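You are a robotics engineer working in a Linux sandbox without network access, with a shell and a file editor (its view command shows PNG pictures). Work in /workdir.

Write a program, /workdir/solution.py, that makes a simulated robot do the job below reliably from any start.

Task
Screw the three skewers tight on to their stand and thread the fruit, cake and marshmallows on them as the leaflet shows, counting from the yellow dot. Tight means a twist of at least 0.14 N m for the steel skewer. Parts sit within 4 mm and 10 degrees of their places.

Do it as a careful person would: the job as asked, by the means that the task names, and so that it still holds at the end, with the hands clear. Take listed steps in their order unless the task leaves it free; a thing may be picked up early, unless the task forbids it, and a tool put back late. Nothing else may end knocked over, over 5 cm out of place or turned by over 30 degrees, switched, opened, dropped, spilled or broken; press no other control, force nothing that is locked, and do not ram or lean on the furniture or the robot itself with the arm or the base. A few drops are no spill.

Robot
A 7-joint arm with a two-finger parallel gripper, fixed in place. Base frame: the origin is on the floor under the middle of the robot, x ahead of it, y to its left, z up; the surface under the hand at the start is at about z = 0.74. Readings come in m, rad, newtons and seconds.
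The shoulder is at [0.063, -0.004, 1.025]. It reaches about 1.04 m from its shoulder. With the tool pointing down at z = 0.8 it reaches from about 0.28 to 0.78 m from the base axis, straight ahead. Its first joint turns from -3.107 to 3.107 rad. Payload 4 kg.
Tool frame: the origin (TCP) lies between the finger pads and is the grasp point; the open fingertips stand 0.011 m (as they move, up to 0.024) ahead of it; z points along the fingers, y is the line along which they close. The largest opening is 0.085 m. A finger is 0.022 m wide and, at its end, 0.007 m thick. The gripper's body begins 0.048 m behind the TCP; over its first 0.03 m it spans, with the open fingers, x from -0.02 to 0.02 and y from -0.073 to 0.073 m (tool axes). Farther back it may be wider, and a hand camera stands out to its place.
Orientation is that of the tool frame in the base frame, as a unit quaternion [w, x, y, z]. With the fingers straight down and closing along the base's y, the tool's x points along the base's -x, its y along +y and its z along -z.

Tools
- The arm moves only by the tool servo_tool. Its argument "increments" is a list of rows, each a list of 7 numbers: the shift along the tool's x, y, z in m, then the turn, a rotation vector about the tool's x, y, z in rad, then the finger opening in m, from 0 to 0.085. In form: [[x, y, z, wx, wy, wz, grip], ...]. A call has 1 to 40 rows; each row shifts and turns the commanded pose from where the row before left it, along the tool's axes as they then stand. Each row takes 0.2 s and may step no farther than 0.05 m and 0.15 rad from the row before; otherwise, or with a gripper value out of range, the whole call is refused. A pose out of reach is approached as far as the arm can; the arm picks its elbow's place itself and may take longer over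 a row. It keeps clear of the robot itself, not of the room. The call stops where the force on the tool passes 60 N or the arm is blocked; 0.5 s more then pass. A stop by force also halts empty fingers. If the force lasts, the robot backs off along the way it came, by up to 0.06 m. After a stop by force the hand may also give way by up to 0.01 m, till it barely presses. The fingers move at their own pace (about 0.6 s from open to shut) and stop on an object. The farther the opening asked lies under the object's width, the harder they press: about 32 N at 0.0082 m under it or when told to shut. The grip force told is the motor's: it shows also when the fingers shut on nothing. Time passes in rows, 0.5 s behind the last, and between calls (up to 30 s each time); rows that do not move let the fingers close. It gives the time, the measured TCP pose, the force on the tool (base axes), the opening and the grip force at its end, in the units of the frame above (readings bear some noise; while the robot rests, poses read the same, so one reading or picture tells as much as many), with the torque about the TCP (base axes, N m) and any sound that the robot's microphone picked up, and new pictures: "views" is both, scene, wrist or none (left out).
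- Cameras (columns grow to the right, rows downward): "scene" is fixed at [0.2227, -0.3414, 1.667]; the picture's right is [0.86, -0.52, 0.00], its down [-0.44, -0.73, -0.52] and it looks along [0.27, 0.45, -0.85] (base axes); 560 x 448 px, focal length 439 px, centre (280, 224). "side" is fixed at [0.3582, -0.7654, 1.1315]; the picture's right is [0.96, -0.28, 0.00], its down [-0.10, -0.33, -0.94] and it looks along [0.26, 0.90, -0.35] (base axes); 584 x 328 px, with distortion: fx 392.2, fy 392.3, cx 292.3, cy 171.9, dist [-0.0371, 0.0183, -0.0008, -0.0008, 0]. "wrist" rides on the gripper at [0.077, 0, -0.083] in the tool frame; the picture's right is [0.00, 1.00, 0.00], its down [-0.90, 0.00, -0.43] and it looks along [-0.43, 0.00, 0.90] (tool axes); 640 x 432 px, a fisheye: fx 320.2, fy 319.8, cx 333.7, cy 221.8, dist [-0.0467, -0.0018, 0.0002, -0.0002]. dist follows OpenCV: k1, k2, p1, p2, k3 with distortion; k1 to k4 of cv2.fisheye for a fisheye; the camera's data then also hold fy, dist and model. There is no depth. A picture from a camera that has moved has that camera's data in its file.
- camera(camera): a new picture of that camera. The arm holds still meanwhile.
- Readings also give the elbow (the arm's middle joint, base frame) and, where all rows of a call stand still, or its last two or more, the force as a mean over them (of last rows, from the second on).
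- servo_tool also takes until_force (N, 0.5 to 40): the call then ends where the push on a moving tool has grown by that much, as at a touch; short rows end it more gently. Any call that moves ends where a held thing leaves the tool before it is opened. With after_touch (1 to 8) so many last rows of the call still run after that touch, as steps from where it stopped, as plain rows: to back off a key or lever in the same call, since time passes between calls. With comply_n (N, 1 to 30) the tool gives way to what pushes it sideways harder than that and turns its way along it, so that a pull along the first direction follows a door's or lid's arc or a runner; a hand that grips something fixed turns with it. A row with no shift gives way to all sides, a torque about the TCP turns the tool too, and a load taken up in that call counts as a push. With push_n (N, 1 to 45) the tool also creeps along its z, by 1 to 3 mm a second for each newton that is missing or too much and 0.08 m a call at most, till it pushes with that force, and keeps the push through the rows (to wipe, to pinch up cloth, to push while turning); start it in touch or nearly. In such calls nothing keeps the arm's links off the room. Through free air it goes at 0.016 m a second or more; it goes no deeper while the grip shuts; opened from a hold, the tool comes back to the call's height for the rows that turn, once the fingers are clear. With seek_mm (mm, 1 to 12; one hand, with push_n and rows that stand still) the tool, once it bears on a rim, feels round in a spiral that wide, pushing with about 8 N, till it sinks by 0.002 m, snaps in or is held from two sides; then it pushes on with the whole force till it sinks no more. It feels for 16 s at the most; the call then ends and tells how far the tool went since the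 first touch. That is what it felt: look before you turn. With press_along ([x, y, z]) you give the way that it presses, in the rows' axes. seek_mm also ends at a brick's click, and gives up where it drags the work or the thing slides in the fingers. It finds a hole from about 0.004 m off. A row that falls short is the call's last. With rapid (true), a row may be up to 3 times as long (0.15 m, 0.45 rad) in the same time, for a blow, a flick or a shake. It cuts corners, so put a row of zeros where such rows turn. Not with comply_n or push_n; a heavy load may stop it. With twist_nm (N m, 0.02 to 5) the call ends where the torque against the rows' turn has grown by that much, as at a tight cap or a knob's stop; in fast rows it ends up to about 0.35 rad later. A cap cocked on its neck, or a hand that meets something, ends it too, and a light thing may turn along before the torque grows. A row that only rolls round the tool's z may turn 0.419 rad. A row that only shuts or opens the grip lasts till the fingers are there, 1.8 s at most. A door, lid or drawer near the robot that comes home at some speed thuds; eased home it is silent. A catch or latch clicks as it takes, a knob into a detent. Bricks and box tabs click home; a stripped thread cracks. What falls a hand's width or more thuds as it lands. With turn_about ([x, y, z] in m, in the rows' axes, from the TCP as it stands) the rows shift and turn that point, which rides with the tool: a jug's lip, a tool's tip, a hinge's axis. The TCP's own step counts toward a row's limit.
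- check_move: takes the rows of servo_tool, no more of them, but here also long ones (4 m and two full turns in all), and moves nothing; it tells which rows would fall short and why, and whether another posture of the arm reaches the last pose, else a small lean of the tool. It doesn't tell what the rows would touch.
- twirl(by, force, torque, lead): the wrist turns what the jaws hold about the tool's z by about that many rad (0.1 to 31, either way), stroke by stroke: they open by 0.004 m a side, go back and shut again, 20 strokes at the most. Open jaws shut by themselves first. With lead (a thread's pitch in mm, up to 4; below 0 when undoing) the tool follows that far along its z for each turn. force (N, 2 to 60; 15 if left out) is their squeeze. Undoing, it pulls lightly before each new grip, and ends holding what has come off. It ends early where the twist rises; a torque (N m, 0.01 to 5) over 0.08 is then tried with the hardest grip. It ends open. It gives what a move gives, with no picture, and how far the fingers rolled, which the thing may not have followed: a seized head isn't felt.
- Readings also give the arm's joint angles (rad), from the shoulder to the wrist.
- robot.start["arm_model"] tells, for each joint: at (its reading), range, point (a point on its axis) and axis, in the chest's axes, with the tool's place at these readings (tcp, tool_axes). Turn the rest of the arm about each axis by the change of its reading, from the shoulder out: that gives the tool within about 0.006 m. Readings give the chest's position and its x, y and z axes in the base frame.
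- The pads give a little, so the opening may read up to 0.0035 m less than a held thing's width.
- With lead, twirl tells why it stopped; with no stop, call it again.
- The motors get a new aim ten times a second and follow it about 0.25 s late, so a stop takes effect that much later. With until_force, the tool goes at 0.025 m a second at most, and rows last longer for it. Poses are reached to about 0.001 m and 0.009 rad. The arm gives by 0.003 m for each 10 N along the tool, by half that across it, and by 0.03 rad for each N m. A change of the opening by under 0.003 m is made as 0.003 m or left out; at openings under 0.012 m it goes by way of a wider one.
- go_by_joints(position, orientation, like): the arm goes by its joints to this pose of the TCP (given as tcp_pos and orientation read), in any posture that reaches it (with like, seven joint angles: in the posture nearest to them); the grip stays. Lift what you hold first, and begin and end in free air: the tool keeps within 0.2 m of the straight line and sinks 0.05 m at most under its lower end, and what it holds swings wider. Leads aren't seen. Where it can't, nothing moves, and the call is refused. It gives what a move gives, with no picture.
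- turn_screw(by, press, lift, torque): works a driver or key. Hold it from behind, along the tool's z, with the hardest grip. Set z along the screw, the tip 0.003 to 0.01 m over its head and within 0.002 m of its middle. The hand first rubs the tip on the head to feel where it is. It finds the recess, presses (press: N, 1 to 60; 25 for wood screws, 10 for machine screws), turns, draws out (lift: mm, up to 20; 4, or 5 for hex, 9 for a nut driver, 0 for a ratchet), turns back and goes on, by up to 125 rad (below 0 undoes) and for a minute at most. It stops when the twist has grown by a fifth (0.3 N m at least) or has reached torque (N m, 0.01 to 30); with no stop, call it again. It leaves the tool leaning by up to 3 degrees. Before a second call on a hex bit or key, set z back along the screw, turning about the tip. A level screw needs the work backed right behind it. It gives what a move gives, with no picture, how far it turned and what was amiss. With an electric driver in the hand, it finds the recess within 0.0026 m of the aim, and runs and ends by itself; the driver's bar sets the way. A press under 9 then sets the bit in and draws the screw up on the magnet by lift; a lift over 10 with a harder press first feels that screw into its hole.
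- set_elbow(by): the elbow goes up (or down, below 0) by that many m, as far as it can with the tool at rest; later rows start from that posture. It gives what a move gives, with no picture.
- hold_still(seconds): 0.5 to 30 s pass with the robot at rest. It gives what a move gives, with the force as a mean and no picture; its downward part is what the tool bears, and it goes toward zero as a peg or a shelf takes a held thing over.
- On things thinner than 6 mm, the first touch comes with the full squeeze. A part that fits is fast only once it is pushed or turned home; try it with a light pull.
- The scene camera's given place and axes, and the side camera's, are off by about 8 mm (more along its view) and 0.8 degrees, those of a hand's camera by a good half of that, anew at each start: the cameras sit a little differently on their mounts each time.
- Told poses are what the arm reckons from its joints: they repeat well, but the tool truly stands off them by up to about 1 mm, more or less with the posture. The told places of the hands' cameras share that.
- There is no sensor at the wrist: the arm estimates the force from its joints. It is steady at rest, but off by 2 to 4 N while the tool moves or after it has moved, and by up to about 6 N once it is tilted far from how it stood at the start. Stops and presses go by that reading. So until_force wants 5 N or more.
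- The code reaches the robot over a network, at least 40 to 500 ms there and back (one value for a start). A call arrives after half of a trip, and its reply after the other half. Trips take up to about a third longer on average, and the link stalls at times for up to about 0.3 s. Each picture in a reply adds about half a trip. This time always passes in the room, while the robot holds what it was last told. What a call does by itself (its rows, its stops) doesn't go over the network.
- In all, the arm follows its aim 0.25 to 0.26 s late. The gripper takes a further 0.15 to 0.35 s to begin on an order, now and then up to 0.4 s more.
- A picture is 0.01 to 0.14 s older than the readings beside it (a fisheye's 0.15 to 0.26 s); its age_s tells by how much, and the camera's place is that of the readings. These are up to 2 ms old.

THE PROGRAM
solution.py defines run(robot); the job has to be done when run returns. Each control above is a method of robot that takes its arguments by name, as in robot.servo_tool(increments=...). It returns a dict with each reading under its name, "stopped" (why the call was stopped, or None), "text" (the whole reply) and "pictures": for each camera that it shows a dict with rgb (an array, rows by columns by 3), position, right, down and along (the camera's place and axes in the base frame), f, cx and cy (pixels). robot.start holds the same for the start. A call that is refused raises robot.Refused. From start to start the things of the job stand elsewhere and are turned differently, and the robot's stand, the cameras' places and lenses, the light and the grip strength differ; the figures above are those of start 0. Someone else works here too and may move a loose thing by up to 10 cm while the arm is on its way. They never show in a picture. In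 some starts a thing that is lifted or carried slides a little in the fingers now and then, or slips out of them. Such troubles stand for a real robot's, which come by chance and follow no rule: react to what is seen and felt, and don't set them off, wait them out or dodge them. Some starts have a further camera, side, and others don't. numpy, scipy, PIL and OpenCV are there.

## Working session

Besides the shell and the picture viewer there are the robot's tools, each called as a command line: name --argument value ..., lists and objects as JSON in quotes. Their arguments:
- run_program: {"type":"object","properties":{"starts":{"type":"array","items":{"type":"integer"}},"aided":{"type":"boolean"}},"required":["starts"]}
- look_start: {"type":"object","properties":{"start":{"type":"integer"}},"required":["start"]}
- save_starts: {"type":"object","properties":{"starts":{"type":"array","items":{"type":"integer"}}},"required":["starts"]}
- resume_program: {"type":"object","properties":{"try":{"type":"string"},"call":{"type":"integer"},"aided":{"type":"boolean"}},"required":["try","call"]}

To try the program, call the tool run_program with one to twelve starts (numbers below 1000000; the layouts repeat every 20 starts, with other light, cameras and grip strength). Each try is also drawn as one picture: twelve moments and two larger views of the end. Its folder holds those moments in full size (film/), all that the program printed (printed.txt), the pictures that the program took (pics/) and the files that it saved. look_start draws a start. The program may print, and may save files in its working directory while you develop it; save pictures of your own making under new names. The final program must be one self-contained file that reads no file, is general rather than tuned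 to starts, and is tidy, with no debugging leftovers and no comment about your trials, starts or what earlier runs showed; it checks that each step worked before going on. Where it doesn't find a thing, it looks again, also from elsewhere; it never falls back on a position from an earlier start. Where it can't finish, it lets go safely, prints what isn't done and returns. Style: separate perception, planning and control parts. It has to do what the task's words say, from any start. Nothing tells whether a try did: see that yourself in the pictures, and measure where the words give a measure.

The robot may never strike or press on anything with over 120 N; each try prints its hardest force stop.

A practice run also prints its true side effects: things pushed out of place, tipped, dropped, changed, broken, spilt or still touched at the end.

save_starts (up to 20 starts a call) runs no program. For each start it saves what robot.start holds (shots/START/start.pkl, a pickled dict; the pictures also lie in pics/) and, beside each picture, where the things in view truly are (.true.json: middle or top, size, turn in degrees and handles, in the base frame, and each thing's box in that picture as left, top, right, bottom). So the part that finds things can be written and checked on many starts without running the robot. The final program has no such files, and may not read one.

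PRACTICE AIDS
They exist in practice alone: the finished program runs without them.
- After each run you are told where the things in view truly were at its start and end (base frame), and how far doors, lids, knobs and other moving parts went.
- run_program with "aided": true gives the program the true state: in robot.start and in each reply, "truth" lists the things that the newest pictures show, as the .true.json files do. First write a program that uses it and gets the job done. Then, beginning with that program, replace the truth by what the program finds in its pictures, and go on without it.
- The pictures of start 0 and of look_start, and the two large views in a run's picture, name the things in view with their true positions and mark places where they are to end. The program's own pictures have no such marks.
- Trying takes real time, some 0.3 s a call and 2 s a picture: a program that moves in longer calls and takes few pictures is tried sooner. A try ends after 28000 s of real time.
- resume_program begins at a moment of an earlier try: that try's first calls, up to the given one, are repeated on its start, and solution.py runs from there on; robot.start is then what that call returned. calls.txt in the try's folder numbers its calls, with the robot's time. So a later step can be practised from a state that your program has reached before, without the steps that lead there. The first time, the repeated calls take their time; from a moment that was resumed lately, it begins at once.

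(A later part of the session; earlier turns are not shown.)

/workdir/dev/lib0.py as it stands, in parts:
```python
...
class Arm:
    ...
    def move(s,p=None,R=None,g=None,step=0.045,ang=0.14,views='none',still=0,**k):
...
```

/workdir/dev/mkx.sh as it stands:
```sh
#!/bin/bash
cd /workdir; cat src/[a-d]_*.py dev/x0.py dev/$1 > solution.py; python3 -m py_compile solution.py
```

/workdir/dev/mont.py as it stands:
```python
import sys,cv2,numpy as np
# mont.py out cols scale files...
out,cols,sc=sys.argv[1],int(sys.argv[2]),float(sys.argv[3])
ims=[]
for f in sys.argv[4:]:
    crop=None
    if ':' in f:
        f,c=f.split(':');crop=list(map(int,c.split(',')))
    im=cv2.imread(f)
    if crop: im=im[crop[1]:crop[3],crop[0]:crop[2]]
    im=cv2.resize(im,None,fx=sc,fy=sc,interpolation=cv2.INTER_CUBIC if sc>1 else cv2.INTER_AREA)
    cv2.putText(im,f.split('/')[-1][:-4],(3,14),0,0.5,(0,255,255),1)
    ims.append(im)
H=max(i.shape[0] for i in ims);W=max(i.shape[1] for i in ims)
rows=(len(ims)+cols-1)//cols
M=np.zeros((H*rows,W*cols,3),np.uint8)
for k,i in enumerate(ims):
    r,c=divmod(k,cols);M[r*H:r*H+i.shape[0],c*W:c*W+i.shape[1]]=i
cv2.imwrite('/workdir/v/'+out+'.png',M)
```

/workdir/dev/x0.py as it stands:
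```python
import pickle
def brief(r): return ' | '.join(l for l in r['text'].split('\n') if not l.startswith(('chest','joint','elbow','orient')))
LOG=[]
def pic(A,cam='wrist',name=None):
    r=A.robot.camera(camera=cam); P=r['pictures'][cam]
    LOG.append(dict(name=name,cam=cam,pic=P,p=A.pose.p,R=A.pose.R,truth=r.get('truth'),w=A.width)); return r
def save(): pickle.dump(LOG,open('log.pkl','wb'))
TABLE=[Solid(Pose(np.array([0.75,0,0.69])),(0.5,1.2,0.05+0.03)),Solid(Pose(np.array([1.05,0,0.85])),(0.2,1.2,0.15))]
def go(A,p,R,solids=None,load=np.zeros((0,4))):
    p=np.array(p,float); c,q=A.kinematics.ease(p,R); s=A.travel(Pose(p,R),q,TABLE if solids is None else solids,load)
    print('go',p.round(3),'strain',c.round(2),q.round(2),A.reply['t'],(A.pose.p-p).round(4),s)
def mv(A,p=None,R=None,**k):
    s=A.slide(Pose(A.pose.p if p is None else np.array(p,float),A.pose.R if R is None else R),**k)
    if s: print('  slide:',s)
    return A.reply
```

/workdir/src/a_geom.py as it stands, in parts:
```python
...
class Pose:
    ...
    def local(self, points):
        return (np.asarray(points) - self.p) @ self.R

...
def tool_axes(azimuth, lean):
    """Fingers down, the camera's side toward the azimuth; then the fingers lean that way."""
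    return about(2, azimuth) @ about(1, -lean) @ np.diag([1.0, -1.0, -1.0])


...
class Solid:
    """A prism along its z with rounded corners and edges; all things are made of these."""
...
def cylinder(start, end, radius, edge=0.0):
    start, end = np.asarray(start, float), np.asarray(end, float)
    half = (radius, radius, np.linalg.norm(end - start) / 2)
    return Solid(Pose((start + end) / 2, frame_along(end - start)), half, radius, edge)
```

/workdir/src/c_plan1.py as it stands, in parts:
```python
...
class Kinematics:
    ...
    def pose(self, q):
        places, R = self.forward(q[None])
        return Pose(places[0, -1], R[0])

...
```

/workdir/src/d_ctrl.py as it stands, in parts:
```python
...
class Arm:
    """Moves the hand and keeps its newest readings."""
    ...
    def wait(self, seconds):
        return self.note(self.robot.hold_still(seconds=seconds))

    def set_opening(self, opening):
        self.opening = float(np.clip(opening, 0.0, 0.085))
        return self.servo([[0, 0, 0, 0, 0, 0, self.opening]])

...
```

resume_program --try "011_start0" --call 45 --aided true

```text
start 0: the program ran to its end; ended at 262 s after 33 calls; force stops 0; side effects: none; picture: runs/014_start0/film.png
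truly, at the start (base frame, m): cake cube middle [0.469, 0.501, 0.753], turned -101.0 degrees; cored strawberry middle [0.461, 0.331, 0.754], turned 178.0 degrees; marshmallow middle [0.762, 0.425, 0.753], turned -11.0 degrees; pineapple chunk middle [0.722, -0.044, 0.75], turned -49.0 degrees; melon round middle [0.617, -0.008, 0.755], turned 3.0 degrees; pineapple chunk middle [0.475, 0.015, 0.75], turned 82.0 degrees; cake cube middle [0.498, 0.257, 0.753], turned 128.0 degrees; melon round middle [0.468, 0.084, 0.751], turned -33.0 degrees; marshmallow middle [0.617, 0.308, 0.753], turned 176.0 degrees; cored strawberry middle [0.518, 0.564, 0.754], turned 80.0 degrees; melon round middle [0.491, -0.125, 0.751], turned 60.0 degrees; marshmallow middle [0.463, 0.397, 0.753], turned 141.0 degrees; cake cube middle [0.527, 0.428, 0.765], turned -4.0 degrees; cored strawberry middle [0.698, 0.253, 0.754], turned -166.0 degrees; pineapple chunk middle [0.549, 0.002, 0.755], turned 180.0 degrees; steel skewer middle [0.762, 0.072, 0.749], turned -8.0 degrees
truly, at the end (base frame, m): cake cube middle [0.469, 0.501, 0.753], turned -101.0 degrees; cored strawberry middle [0.461, 0.331, 0.754], turned 178.0 degrees; marshmallow middle [0.762, 0.425, 0.753], turned -11.0 degrees; pineapple chunk middle [0.722, -0.044, 0.75], turned -49.0 degrees; melon round middle [0.617, -0.008, 0.755], turned 3.0 degrees; pineapple chunk middle [0.475, 0.015, 0.75], turned 82.0 degrees; cake cube middle [0.498, 0.257, 0.753], turned 128.0 degrees; melon round middle [0.468, 0.084, 0.751], turned -33.0 degrees; marshmallow middle [0.617, 0.308, 0.753], turned 176.0 degrees; cored strawberry middle [0.518, 0.564, 0.754], turned 80.0 degrees; melon round middle [0.491, -0.125, 0.751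], turned 60.0 degrees; marshmallow middle [0.463, 0.397, 0.753], turned 141.0 degrees; cake cube middle [0.527, 0.428, 0.765], turned -4.0 degrees; cored strawberry middle [0.698, 0.253, 0.754], turned -166.0 degrees; pineapple chunk middle [0.549, 0.002, 0.755], turned 180.0 degrees; steel skewer middle [0.586, 0.15, 0.837], turned 176.0 degrees
rod az -176.2 [0.5869, 0.15, 0.8929] [-0.01, 0.39, -0.06] [1.7, -1.7, 0.1] 0.0048 29.5 [] 
push az -176.2 [0.5869, 0.15, 0.8929] [-0.06, 0.46, -0.05] [-0.9, -2.4, 5.3] 0.0048 29.3 [] 
push az -176.2 [0.587, 0.15, 0.8929] [-0.07, 0.54, -0.05] [-2.3, -2.8, 10.3] 0.0048 29.8 [] 
push az -176.2 [0.5869, 0.15, 0.8929] [-0.07, 0.57, -0.06] [-3.9, -3.0, 15.2] 0.0048 29.3 [] 
push az -176.2 [0.5871, 0.15, 0.8921] [-0.15, 0.44, -0.17] [-5.1, -3.3, 18.8] 0.0048 29.9 [] 
push az -176.2 [0.5878, 0.1498, 0.8898] [-0.33, 0.51, 0.12] [-3.0, -2.7, 19.7] 0.0048 29.8 [] 
go [0.558 0.159 0.823] strain 0.19 [ 0.74  0.82  0.    2.2  -1.12 -0.9   0.14] 225.3 [0.0002 0.0006 0.    ] None
at az -17.3 [0.5732, 0.1531, 0.7824] [0.18, 0.48, 0.19] [-0.8, -0.8, 1.8] 0.0449 0.1 [([0.586, 0.15, 0.837], -160.0)] 
free twist az -51.5 [0.5765, 0.1603, 0.7825] [0.15, 0.14, 0.07] [-0.4, -1.2, -0.8] 0.0449 0.1 [] 
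back az -17.3 [0.5734, 0.1532, 0.7835] [0.08, 0.18, -0.07] [0.5, 0.2, 0.3] 0.0449 0.1 [] 
shut az -17.2 [0.5735, 0.1537, 0.7832] [0.11, 0.31, -0.03] [2.2, 1.9, 0.5] 0.0295 31.1 [] 
twist az -39.0 [0.5741, 0.1589, 0.7834] [0.04, 0.0, 0.02] [0.2, 0.3, -0.4] 0.0288 30.3 [([0.586, 0.15, 0.837], -175.0)] stopped in row 14: the torque grew by the amount asked; the commanded 
open az -39.0 [0.5741, 0.1589, 0.7834] [-0.01, 0.03, 0.05] [0.1, -1.1, -0.5] 0.0456 0.0 [] 
back az -17.2 [0.5716, 0.1541, 0.7833] [0.06, 0.08, -0.16] [1.9, -0.6, 0.1] 0.0456 0.0 [] 
shut az -17.2 [0.5718, 0.1542, 0.7831] [0.12, 0.09, -0.04] [2.1, 0.2, 0.0] 0.0295 32.1 [] 
twist az -20.6 [0.5721, 0.155, 0.7831] [0.25, 0.28, 0.05] [1.9, -0.5, 0.7] 0.0295 31.9 [([0.586, 0.15, 0.837], -178.0)] stopped in row 3: the torque grew by the amount asked; the commanded p
open az -20.6 [0.5721, 0.155, 0.7832] [0.26, 0.28, 0.03] [1.8, -1.1, 0.7] 0.0451 0.0 [] 
back az -17.1 [0.5719, 0.1539, 0.7829] [0.07, 0.37, -0.06] [0.3, -0.7, 1.7] 0.0451 0.1 [] 
shut az -17.1 [0.5719, 0.1541, 0.783] [-0.04, 0.32, -0.07] [0.4, -0.3, 1.6] 0.0293 32.0 [] 
twist az -23.0 [0.5724, 0.1558, 0.7829] [0.24, 0.17, -0.05] [0.5, -1.0, 2.3] 0.0293 31.9 [([0.586, 0.15, 0.837], 176.0)] stopped in row 5: the torque grew by the amount asked; the commanded p
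open az -23.0 [0.5724, 0.1558, 0.7829] [0.3, 0.18, -0.1] [0.2, -1.0, 1.7] 0.0449 0.0 []
```

```bash
cd /workdir; cat runs/014_start0/printed.txt | cut -c1-200 | head -8
```

```text
rod az -176.2 [0.5869, 0.15, 0.8929] [-0.01, 0.39, -0.06] [1.7, -1.7, 0.1] 0.0048 29.5 [] 
push az -176.2 [0.5869, 0.15, 0.8929] [-0.06, 0.46, -0.05] [-0.9, -2.4, 5.3] 0.0048 29.3 [] 
push az -176.2 [0.587, 0.15, 0.8929] [-0.07, 0.54, -0.05] [-2.3, -2.8, 10.3] 0.0048 29.8 [] 
push az -176.2 [0.5869, 0.15, 0.8929] [-0.07, 0.57, -0.06] [-3.9, -3.0, 15.2] 0.0048 29.3 [] 
push az -176.2 [0.5871, 0.15, 0.8921] [-0.15, 0.44, -0.17] [-5.1, -3.3, 18.8] 0.0048 29.9 [] 
push az -176.2 [0.5878, 0.1498, 0.8898] [-0.33, 0.51, 0.12] [-3.0, -2.7, 19.7] 0.0048 29.8 [] 
go [0.558 0.159 0.823] strain 0.19 [ 0.74  0.82  0.    2.2  -1.12 -0.9   0.14] 225.3 [0.0002 0.0006 0.    ] None
at az -17.3 [0.5732, 0.1531, 0.7824] [0.18, 0.48, 0.19] [-0.8, -0.8, 1.8] 0.0449 0.1 [([0.586, 0.15, 0.837], -160.0)] 
```

```bash
cd /workdir
cat > dev/e10.py <<'EOF'
def near(A,name,p):
    T=[t for t in A.robot.camera(camera='side')['truth']+A.robot.camera(camera='wrist')['truth'] if name in t['name']]
    return min(T,key=lambda t:np.linalg.norm(np.array(t['centre'])-p))
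def st(A): return A.reply['grip_width'],A.reply['gripper_force'],A.reply['force'],A.reply['stopped']
def run(robot):
    A=Arm(robot); rod=np.array([0.586,0.150,0])
    sol=TABLE+[cylinder([*rod[:2],0.75],[*rod[:2],0.925],0.018)]
    mv(A,A.pose.p-0.04*A.pose.axis); mv(A,A.pose.p+[-0.02,0,0.18])
    top=0.776
    for name,p,az,lean,op,h,drop in [('pine',[0.722,-0.044,0.75],41,50,0.030,0.020,0.002),('cake',[0.498,0.257,0.753],-52,40,0.0268,0.026,0.008),('melon',[0.491,-0.125,0.751],-17,30,0.030,0.022,0.002),('marsh',[0.762,0.425,0.753],30,30,0.0275,0.026,0.002),('straw',[0.698,0.253,0.754],0,30,0.0295,0.028,0.002)]:
        p=np.array(p); R=tool_axes(np.radians(az),np.radians(lean)); 
        low=(R@[-0.011,0,0.0235])[2]; g=p-R@[0,0,0.012]; g[2]=max(g[2],0.743-low); off=R.T@(p-g)
        A.set_opening(0.045); go(A,g+[0,0,0.08],R,sol); pic(A); mv(A,g,R); pic(A)
        A.set_opening(op+0.006); A.set_opening(op); print(name,'off',off.round(4),st(A)); A.wait(1); print(st(A)); pic(A)
        mv(A,g+[0,0,0.08],R,step=0.01); print('lifted',st(A)); pic(A)
        t=near(A,name,A.pose.p); print(t['centre'],t['yaw'],t['tilt'],A.pose.local(t['centre']).round(4))
        R=tool_axes(0,np.radians(lean)); load=np.array([[*off,0.024]])
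        go(A,rod+[-0.07,0,0.95]-R@off,R,sol,load); pic(A)
        t=near(A,name,A.pose.p); off=A.pose.local(t['centre']); print(t['centre'],t['yaw'],t['tilt'],off.round(4))
        mv(A,rod+[0,0,0.925+h/2]-R@off,R); mv(A,rod+[0,0,0.925+h/2]-R@off,R); pic(A)
        mv(A,rod+[0,0,top+h/2+drop]-R@off,R,step=0.005,until_force=6); print('down',st(A)); pic(A)
        t=near(A,name,A.pose.p); print(t['centre'],t['yaw'],t['tilt'],A.pose.local(t['centre']).round(4))
        r=A.set_opening(0.045); print(brief(r)[-80:]); pic(A); mv(A,A.pose.p-0.035*A.pose.axis); mv(A,A.pose.p+[-0.05,0,0.12]); pic(A)
        t=near(A,name,rod+[0,0,top]); print('END',t['centre'],t['yaw'],t['tilt'],t['foot_top_z']); top+=h
    pic(A,'side'); save()
EOF
dev/mkx.sh e10.py; tail -1 runs/014_start0/calls.txt
```

```text
78 261.4 s servo_tool
```

resume_program --try "014_start0" --call 78 --aided true

```text
start 0: the program ran to its end; ended at 510 s after 173 calls; force stops 0; side effects: none; picture: runs/015_start0/film.png
truly, at the start (base frame, m): cake cube middle [0.469, 0.501, 0.753], turned -101.0 degrees; cored strawberry middle [0.461, 0.331, 0.754], turned 178.0 degrees; marshmallow middle [0.762, 0.425, 0.753], turned -11.0 degrees; pineapple chunk middle [0.722, -0.044, 0.75], turned -49.0 degrees; melon round middle [0.617, -0.008, 0.755], turned 3.0 degrees; pineapple chunk middle [0.475, 0.015, 0.75], turned 82.0 degrees; cake cube middle [0.498, 0.257, 0.753], turned 128.0 degrees; melon round middle [0.468, 0.084, 0.751], turned -33.0 degrees; marshmallow middle [0.617, 0.308, 0.753], turned 176.0 degrees; cored strawberry middle [0.518, 0.564, 0.754], turned 80.0 degrees; melon round middle [0.491, -0.125, 0.751], turned 60.0 degrees; marshmallow middle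 [0.463, 0.397, 0.753], turned 141.0 degrees; cake cube middle [0.527, 0.428, 0.765], turned -4.0 degrees; cored strawberry middle [0.698, 0.253, 0.754], turned -166.0 degrees; pineapple chunk middle [0.549, 0.002, 0.755], turned 180.0 degrees; steel skewer middle [0.762, 0.072, 0.749], turned -8.0 degrees
truly, at the end (base frame, m): cake cube middle [0.469, 0.501, 0.753], turned -101.0 degrees; cored strawberry middle [0.461, 0.331, 0.754], turned 178.0 degrees; marshmallow middle [0.586, 0.15, 0.857], turned -39.0 degrees; pineapple chunk middle [0.586, 0.151, 0.786], turned -88.0 degrees; melon round middle [0.617, -0.008, 0.755], turned 3.0 degrees; pineapple chunk middle [0.475, 0.015, 0.75], turned 82.0 degrees; cake cube middle [0.585, 0.151, 0.809], turned -172.0 degrees; melon round middle [0.468, 0.084, 0.751], turned -33.0 degrees; marshmallow middle [0.617, 0.308, 0.753], turned 176.0 degrees; cored strawberry middle [0.518, 0.564, 0.754], turned 80.0 degrees; melon round middle [0.586, 0.151, 0.833], turned 74.0 degrees; marshmallow middle [0.463, 0.397, 0.753], turned 141.0 degrees; cake cube middle [0.527, 0.428, 0.765], turned -4.0 degrees; cored strawberry middle [0.585, 0.149, 0.884], turned -156.0 degrees; pineapple chunk middle [0.549, 0.002, 0.755], turned 180.0 degrees; steel skewer middle [0.586, 0.15, 0.837], turned 176.0 degrees
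 ] 359.5 [ 0.0002 -0.0005  0.    ] None
[0.516, 0.149, 0.949] -179.0 0 [-0.0047  0.0006  0.0171]
down (0.0269, 1.2, [0.0, 0.0, 1.5], None)
[0.585, 0.151, 0.817] -175.0 0 [-0.0055 -0.0001  0.0165]
1.6] | wrist_torque: [0.1, 0.41, 0.17] | grip_width: 0.0449 | gripper_force: 0.1
END [0.585, 0.15, 0.809] -173.0 0 [0.796, 0.822]
go [ 0.485 -0.123  0.849] strain 0.73 [-0.27  0.42  0.    2.34 -0.08 -0.14  0.06] 386.8 [ 0.0001 -0.0003 -0.0002] None
melon off [-0.0037 -0.      0.0185] (0.0307, 2.1, [0.3, -1.3, 1.2], None)
(0.0307, 2.0, [0.2, -1.3, 1.3], None)
lifted (0.0307, 1.7, [0.4, -1.3, 0.0], None)
[0.491, -0.124, 0.831] 59.0 0 [-0.0044 -0.0003  0.0186]
go [0.51  0.15  0.968] strain 0.16 [ 0.47  0.21  0.    2.05  0.53  0.46 -0.9 ] 404.6 [ 0.      0.0004 -0.0006] None
[0.516, 0.15, 0.95] 77.0 0 [-0.0035  0.0004  0.018 ]
down (0.0305, 1.1, [1.6, 0.0, 1.5], None)
[0.586, 0.15, 0.834] 74.0 0 [-0.0043  0.0001  0.018 ]
49] | wrist_torque: [0.13, 0.52, -0.1] | grip_width: 0.0451 | gripper_force: 0.0
END [0.586, 0.15, 0.833] 74.0 0 [0.822, 0.844]
go [0.757 0.422 0.849] strain 0.0 [ 0.55  1.06  0.    0.88  0.02  0.68 -0.04] 429.5 [-0.0004 -0.0001 -0.0001] None
marsh off [-0.0027  0.      0.0167] (0.0281, 1.1, [2.6, 0.3, 1.7], None)
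(0.0281, 1.0, [2.6, 0.3, 1.8], None)
lifted (0.0281, 1.1, [2.2, -0.1, 0.7], None)
[0.761, 0.424, 0.833] -11.0 0 [-0.0039 -0.0005  0.0162]
go [0.51  0.15  0.966] strain 0.17 [ 0.47  0.22  0.    2.05  0.54  0.46 -0.91] 449.1 [ 0.0003 -0.0003 -0.0005] None
[0.515, 0.15, 0.95] -41.0 0 [-0.0036 -0.0003  0.0157]
down (0.0281, 0.3, [0.6, -0.3, 2.9], None)
[0.586, 0.149, 0.857] -41.0 0 [-0.005   0.0009  0.0174]
49] | wrist_torque: [0.12, 0.26, 0.15] | grip_width: 0.0449 | gripper_force: 0.0
END [0.586, 0.149, 0.857] -41.0 0 [0.844, 0.87]
go [0.692 0.253 0.849] strain 0.18 [ 0.49  0.79  0.    1.48  0.56  0.46 -0.94] 473.3 [ 0.0002  0.0003 -0.0005] None
straw off [-0.0022  0.      0.0159] (0.03, 0.8, [1.1, 0.4, 1.4], None)
(0.03, 0.5, [1.2, 0.4, 1.4], None)
lifted (0.03, 1.5, [1.4, -0.4, -0.5], None)
[0.699, 0.253, 0.833] -166.0 0 [-0.002  -0.0001  0.017 ]
go [0.51  0.15  0.965] strain 0.17 [ 0.47  0.22  0.    2.05  0.54  0.45 -0.91] 491.1 [ 0.     -0.0002 -0.0009] None
[0.516, 0.15, 0.949] -166.0 0 [-0.0023 -0.0002  0.016 ]
down (0.0295, 0.1, [1.5, -0.3, 2.0], None)
[0.585, 0.149, 0.884] -156.0 0 [-0.0039  0.0004  0.0175]
9] | wrist_torque: [0.09, 0.59, -0.01] | grip_width: 0.0449 | gripper_force: 0.1
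END [0.585, 0.149, 0.884] -156.0 0 [0.87, 0.898]
```

```bash
cd /workdir; cat runs/015_start0/printed.txt | cut -c1-170 | head -30
```

```text
go [ 0.715 -0.05   0.847] strain 0.59 [-0.41  0.88  0.    1.6   1.77 -0.78 -0.91] 281.8 [ 0.0001 -0.0002 -0.0005] None
pine off [-0.0068  0.      0.0177] (0.0307, 2.0, [2.4, -0.1, 3.2], None)
(0.0307, 2.0, [2.5, -0.1, 3.3], None)
lifted (0.0307, 1.7, [3.2, 0.6, 1.1], None)
[0.722, -0.045, 0.829] -49.0 0 [-0.0072  0.0005  0.0176]
go [0.507 0.15  0.967] strain 1.78 [ 0.62  0.23  0.    2.37 -1.15 -0.51  0.66] 307.7 [ 0.0001 -0.0001 -0.0007] None
[0.516, 0.15, 0.949] -89.0 0 [-0.007  -0.0001  0.0178]
down (0.0307, 2.1, [0.7, -0.5, 1.3], None)
[0.586, 0.15, 0.788] -88.0 1 [-0.0081  0.0006  0.0169]
1.5] | wrist_torque: [0.06, 0.5, 0.27] | grip_width: 0.0456 | gripper_force: 0.0
END [0.586, 0.15, 0.786] -88.0 0 [0.776, 0.796]
go [0.493 0.263 0.848] strain 0.89 [ 0.93  0.81  0.    1.57  0.76  1.12 -2.31] 340.8 [-0.0001 -0.0001 -0.0001] None
cake off [-0.0038 -0.      0.0165] (0.0271, 1.7, [0.3, -1.0, 0.8], None)
(0.0271, 1.6, [0.3, -1.0, 0.9], None)
lifted (0.0271, 1.3, [-0.6, -0.8, -0.8], None)
[0.498, 0.256, 0.832] 129.0 0 [-0.0038  0.0004  0.0177]
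go [0.508 0.15  0.965] strain 0.68 [ 0.54  0.2   0.    2.22  1.29  0.35 -1.7 ] 359.5 [ 0.0002 -0.0005  0.    ] None
[0.516, 0.149, 0.949] -179.0 0 [-0.0047  0.0006  0.0171]
down (0.0269, 1.2, [0.0, 0.0, 1.5], None)
[0.585, 0.151, 0.817] -175.0 0 [-0.0055 -0.0001  0.0165]
1.6] | wrist_torque: [0.1, 0.41, 0.17] | grip_width: 0.0449 | gripper_force: 0.1
END [0.585, 0.15, 0.809] -173.0 0 [0.796, 0.822]
go [ 0.485 -0.123  0.849] strain 0.73 [-0.27  0.42  0.    2.34 -0.08 -0.14  0.06] 386.8 [ 0.0001 -0.0003 -0.0002] None
melon off [-0.0037 -0.      0.0185] (0.0307, 2.1, [0.3, -1.3, 1.2], None)
(0.0307, 2.0, [0.2, -1.3, 1.3], None)
lifted (0.0307, 1.7, [0.4, -1.3, 0.0], None)
[0.491, -0.124, 0.831] 59.0 0 [-0.0044 -0.0003  0.0186]
go [0.51  0.15  0.968] strain 0.16 [ 0.47  0.21  0.    2.05  0.53  0.46 -0.9 ] 404.6 [ 0.      0.0004 -0.0006] None
[0.516, 0.15, 0.95] 77.0 0 [-0.0035  0.0004  0.018 ]
down (0.0305, 1.1, [1.6, 0.0, 1.5], None)
```

```bash
cd /workdir
F=$(ls runs/015_start0/pics/*wrist.png); echo $F | wc -w; python3 dev/mont.py a 4 0.75 $(echo $F | cut -d' ' -f1,2,4,6,8,9,11,12,14,15,17,19,21,22,24,25)
```

```text
65
```

View /workdir/v/a.png

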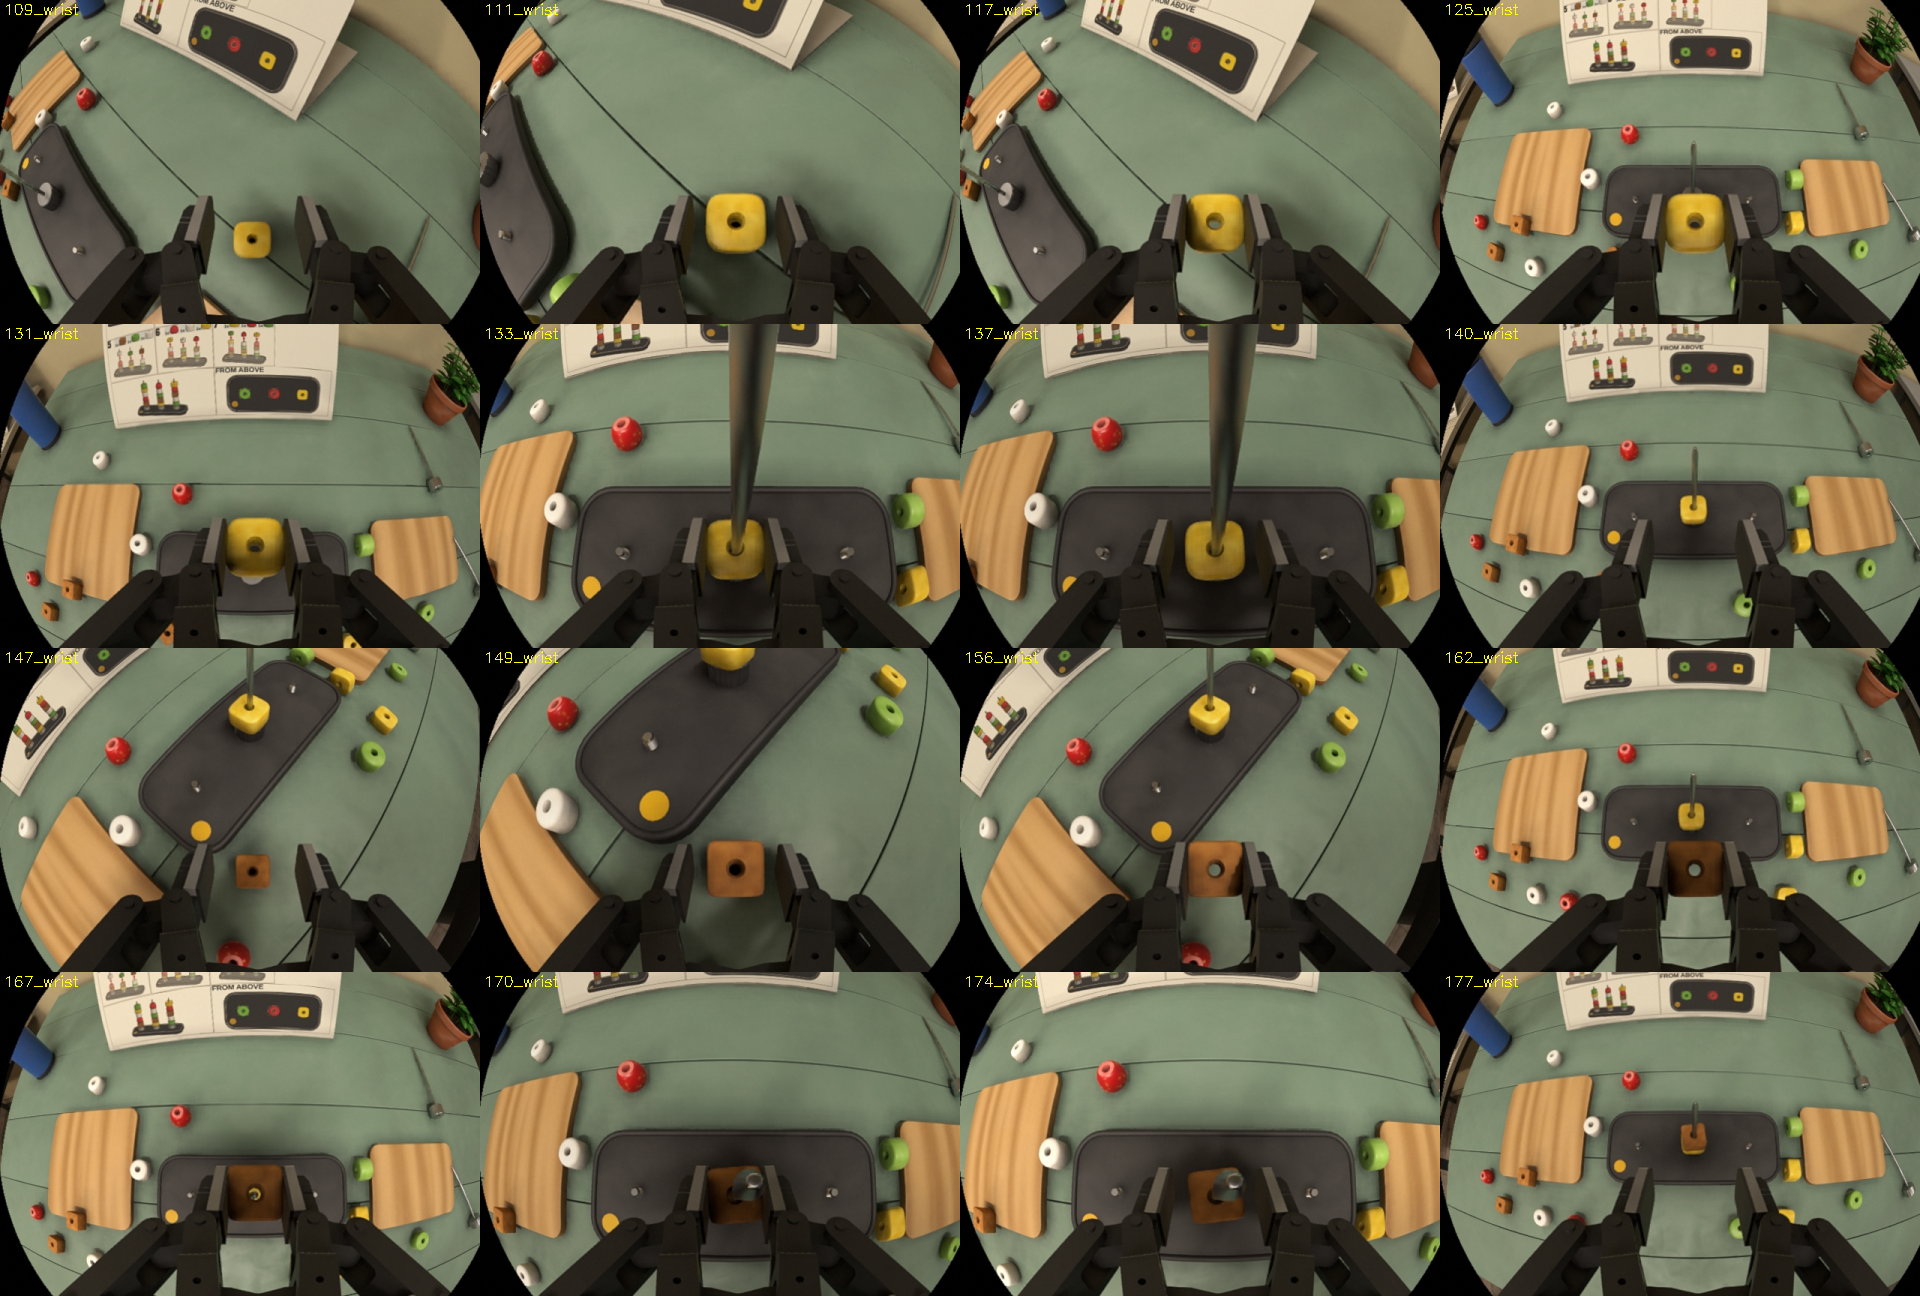

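```bash
cd /workdir; python3 dev/mont.py a 4 0.85 $(for s in 1 2 3 4 5 6 7 8 9 10 11 12; do ls shots/$s/pics/*scene.png; done); python3 - <<'EOF'
import json,glob,numpy as np
for s in range(20):
    T={}
    for f in glob.glob(f'/workdir/shots/{s}/pics/*.true.json'):
        for t in json.load(open(f))['things']: T[(t['name'],tuple(t['centre']))]=t
    T=list(T.values()); C=np.array([t['centre'] for t in T])
    odd=[(t['name'].split()[-1][:5] if 'cored' in t['name'] else t['name'][:4],t['tilt'],t['centre'][:2]) for t in T if t['tilt']>3 and 'skewer' not in t['name']]
    print(s,len(T),C.min(0)[:2],C.max(0)[:2],odd)
EOF
```

```text
0 16 [ 0.461 -0.125] [0.762 0.564] [('melo', 90, [0.617, -0.008]), ('pine', 90, [0.549, 0.002])]
1 16 [ 0.468 -0.526] [0.702 0.338] [('straw', 91, [0.64, 0.04])]
2 16 [ 0.459 -0.223] [0.823 0.66 ] [('straw', 103, [0.64, 0.66])]
3 16 [ 0.459 -0.457] [0.789 0.473] [('mars', 90, [0.495, 0.25])]
4 16 [ 0.524 -0.302] [0.852 0.58 ] [('cake', 90, [0.707, 0.293]), ('straw', 103, [0.58, 0.371])]
5 16 [ 0.458 -0.334] [0.757 0.531] []
6 16 [ 0.47  -0.251] [0.789 0.551] [('straw', 26, [0.506, 0.439])]
7 16 [ 0.467 -0.381] [0.761 0.467] [('cake', 90, [0.491, 0.349]), ('cake', 90, [0.748, 0.227])]
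8 16 [ 0.44 -0.42] [0.77  0.423] [('pine', 30, [0.62, -0.16])]
9 16 [ 0.449 -0.403] [0.757 0.41 ] []
10 16 [ 0.477 -0.629] [0.774 0.231] [('cake', 90, [0.491, 0.058])]
11 16 [ 0.424 -0.449] [0.769 0.4  ] [('mars', 90, [0.651, 0.143]), ('melo', 90, [0.639, -0.306])]
12 16 [ 0.48  -0.272] [0.784 0.515] []
13 16 [ 0.465 -0.549] [0.757 0.33 ] [('pine', 28, [0.607, -0.488])]
14 16 [ 0.454 -0.335] [0.761 0.419] []
15 16 [ 0.462 -0.405] [0.79  0.531] [('mars', 90, [0.605, 0.531])]
16 16 [ 0.479 -0.301] [0.765 0.509] [('cake', 90, [0.529, 0.24])]
17 16 [ 0.461 -0.093] [0.803 0.533] []
18 16 [ 0.404 -0.148] [0.729 0.626] [('cake', 90, [0.503, 0.486]), ('mars', 90, [0.683, 0.626]), ('pine', 31, [0.512, -0.066])]
19 16 [ 0.388 -0.079] [0.781 0.6  ] [('mars', 90, [0.745, 0.538])]
```

View /workdir/v/a.png

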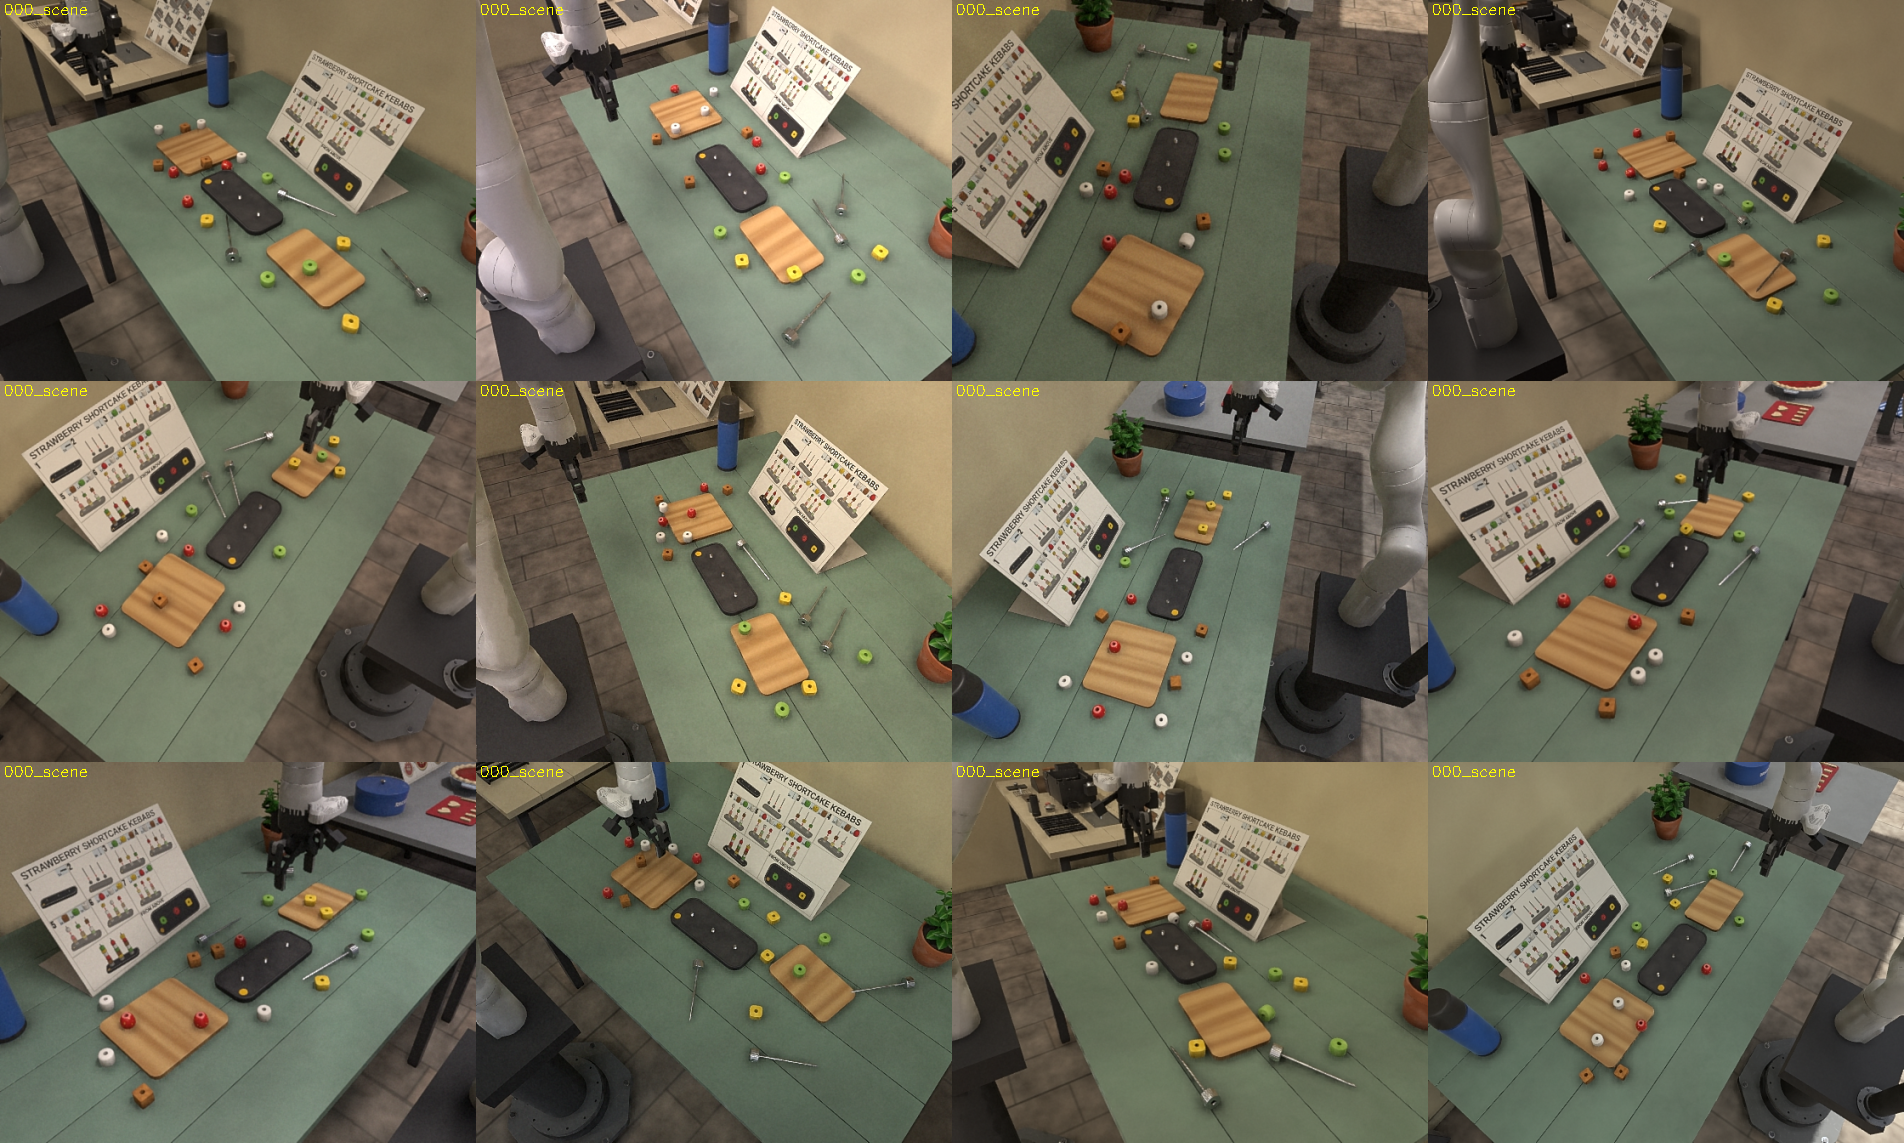

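```bash
cd /workdir; cat > dev/e11.py <<'EOF'
def campose(c,az,lean):
    R=tool_axes(az,np.radians(lean)); return np.array(c)-R@[0.077,0,-0.083],R
def run(robot):
    A=Arm(robot)
    sol=[TABLE[0],Solid(Pose(np.array([1.02,0,0.85])),(0.2,1.2,0.16))]
    T=robot.start['truth']; C=np.array([t['centre'] for t in T]); y0=(C[:,1].min()+C[:,1].max())/2
    s=np.sign(A.pose.p[1])
    V=[((x,s*y,1.11),0.6*np.arctan2(s*y,x),l) for x,y,l in [(0.50,0.48,22),(0.50,0.16,22),(0.50,-0.16,22),(0.50,-0.48,22),(0.68,-0.44,25),(0.73,-0.15,20),(0.73,0.15,20),(0.68,0.44,25)]]
    V+=[((0.60,y0+0.12,1.00),-1.2,25),((0.50,y0,0.98),0,42),((0.60,y0-0.12,1.00),1.2,25),((0.66,y0,1.0),0,5)]
    for c,az,l in V:
        go(A,*campose(c,az,l),sol); pic(A)
    pic(A,'scene')
    for l in LOG: l['pic']={k:v for k,v in l['pic'].items() if k!='rgb'}
    save()
EOF
dev/mkx.sh e11.py; df -h /workdir | tail -1
```

```text
/dev/vda        252G  1.7G   80G   3% /
```

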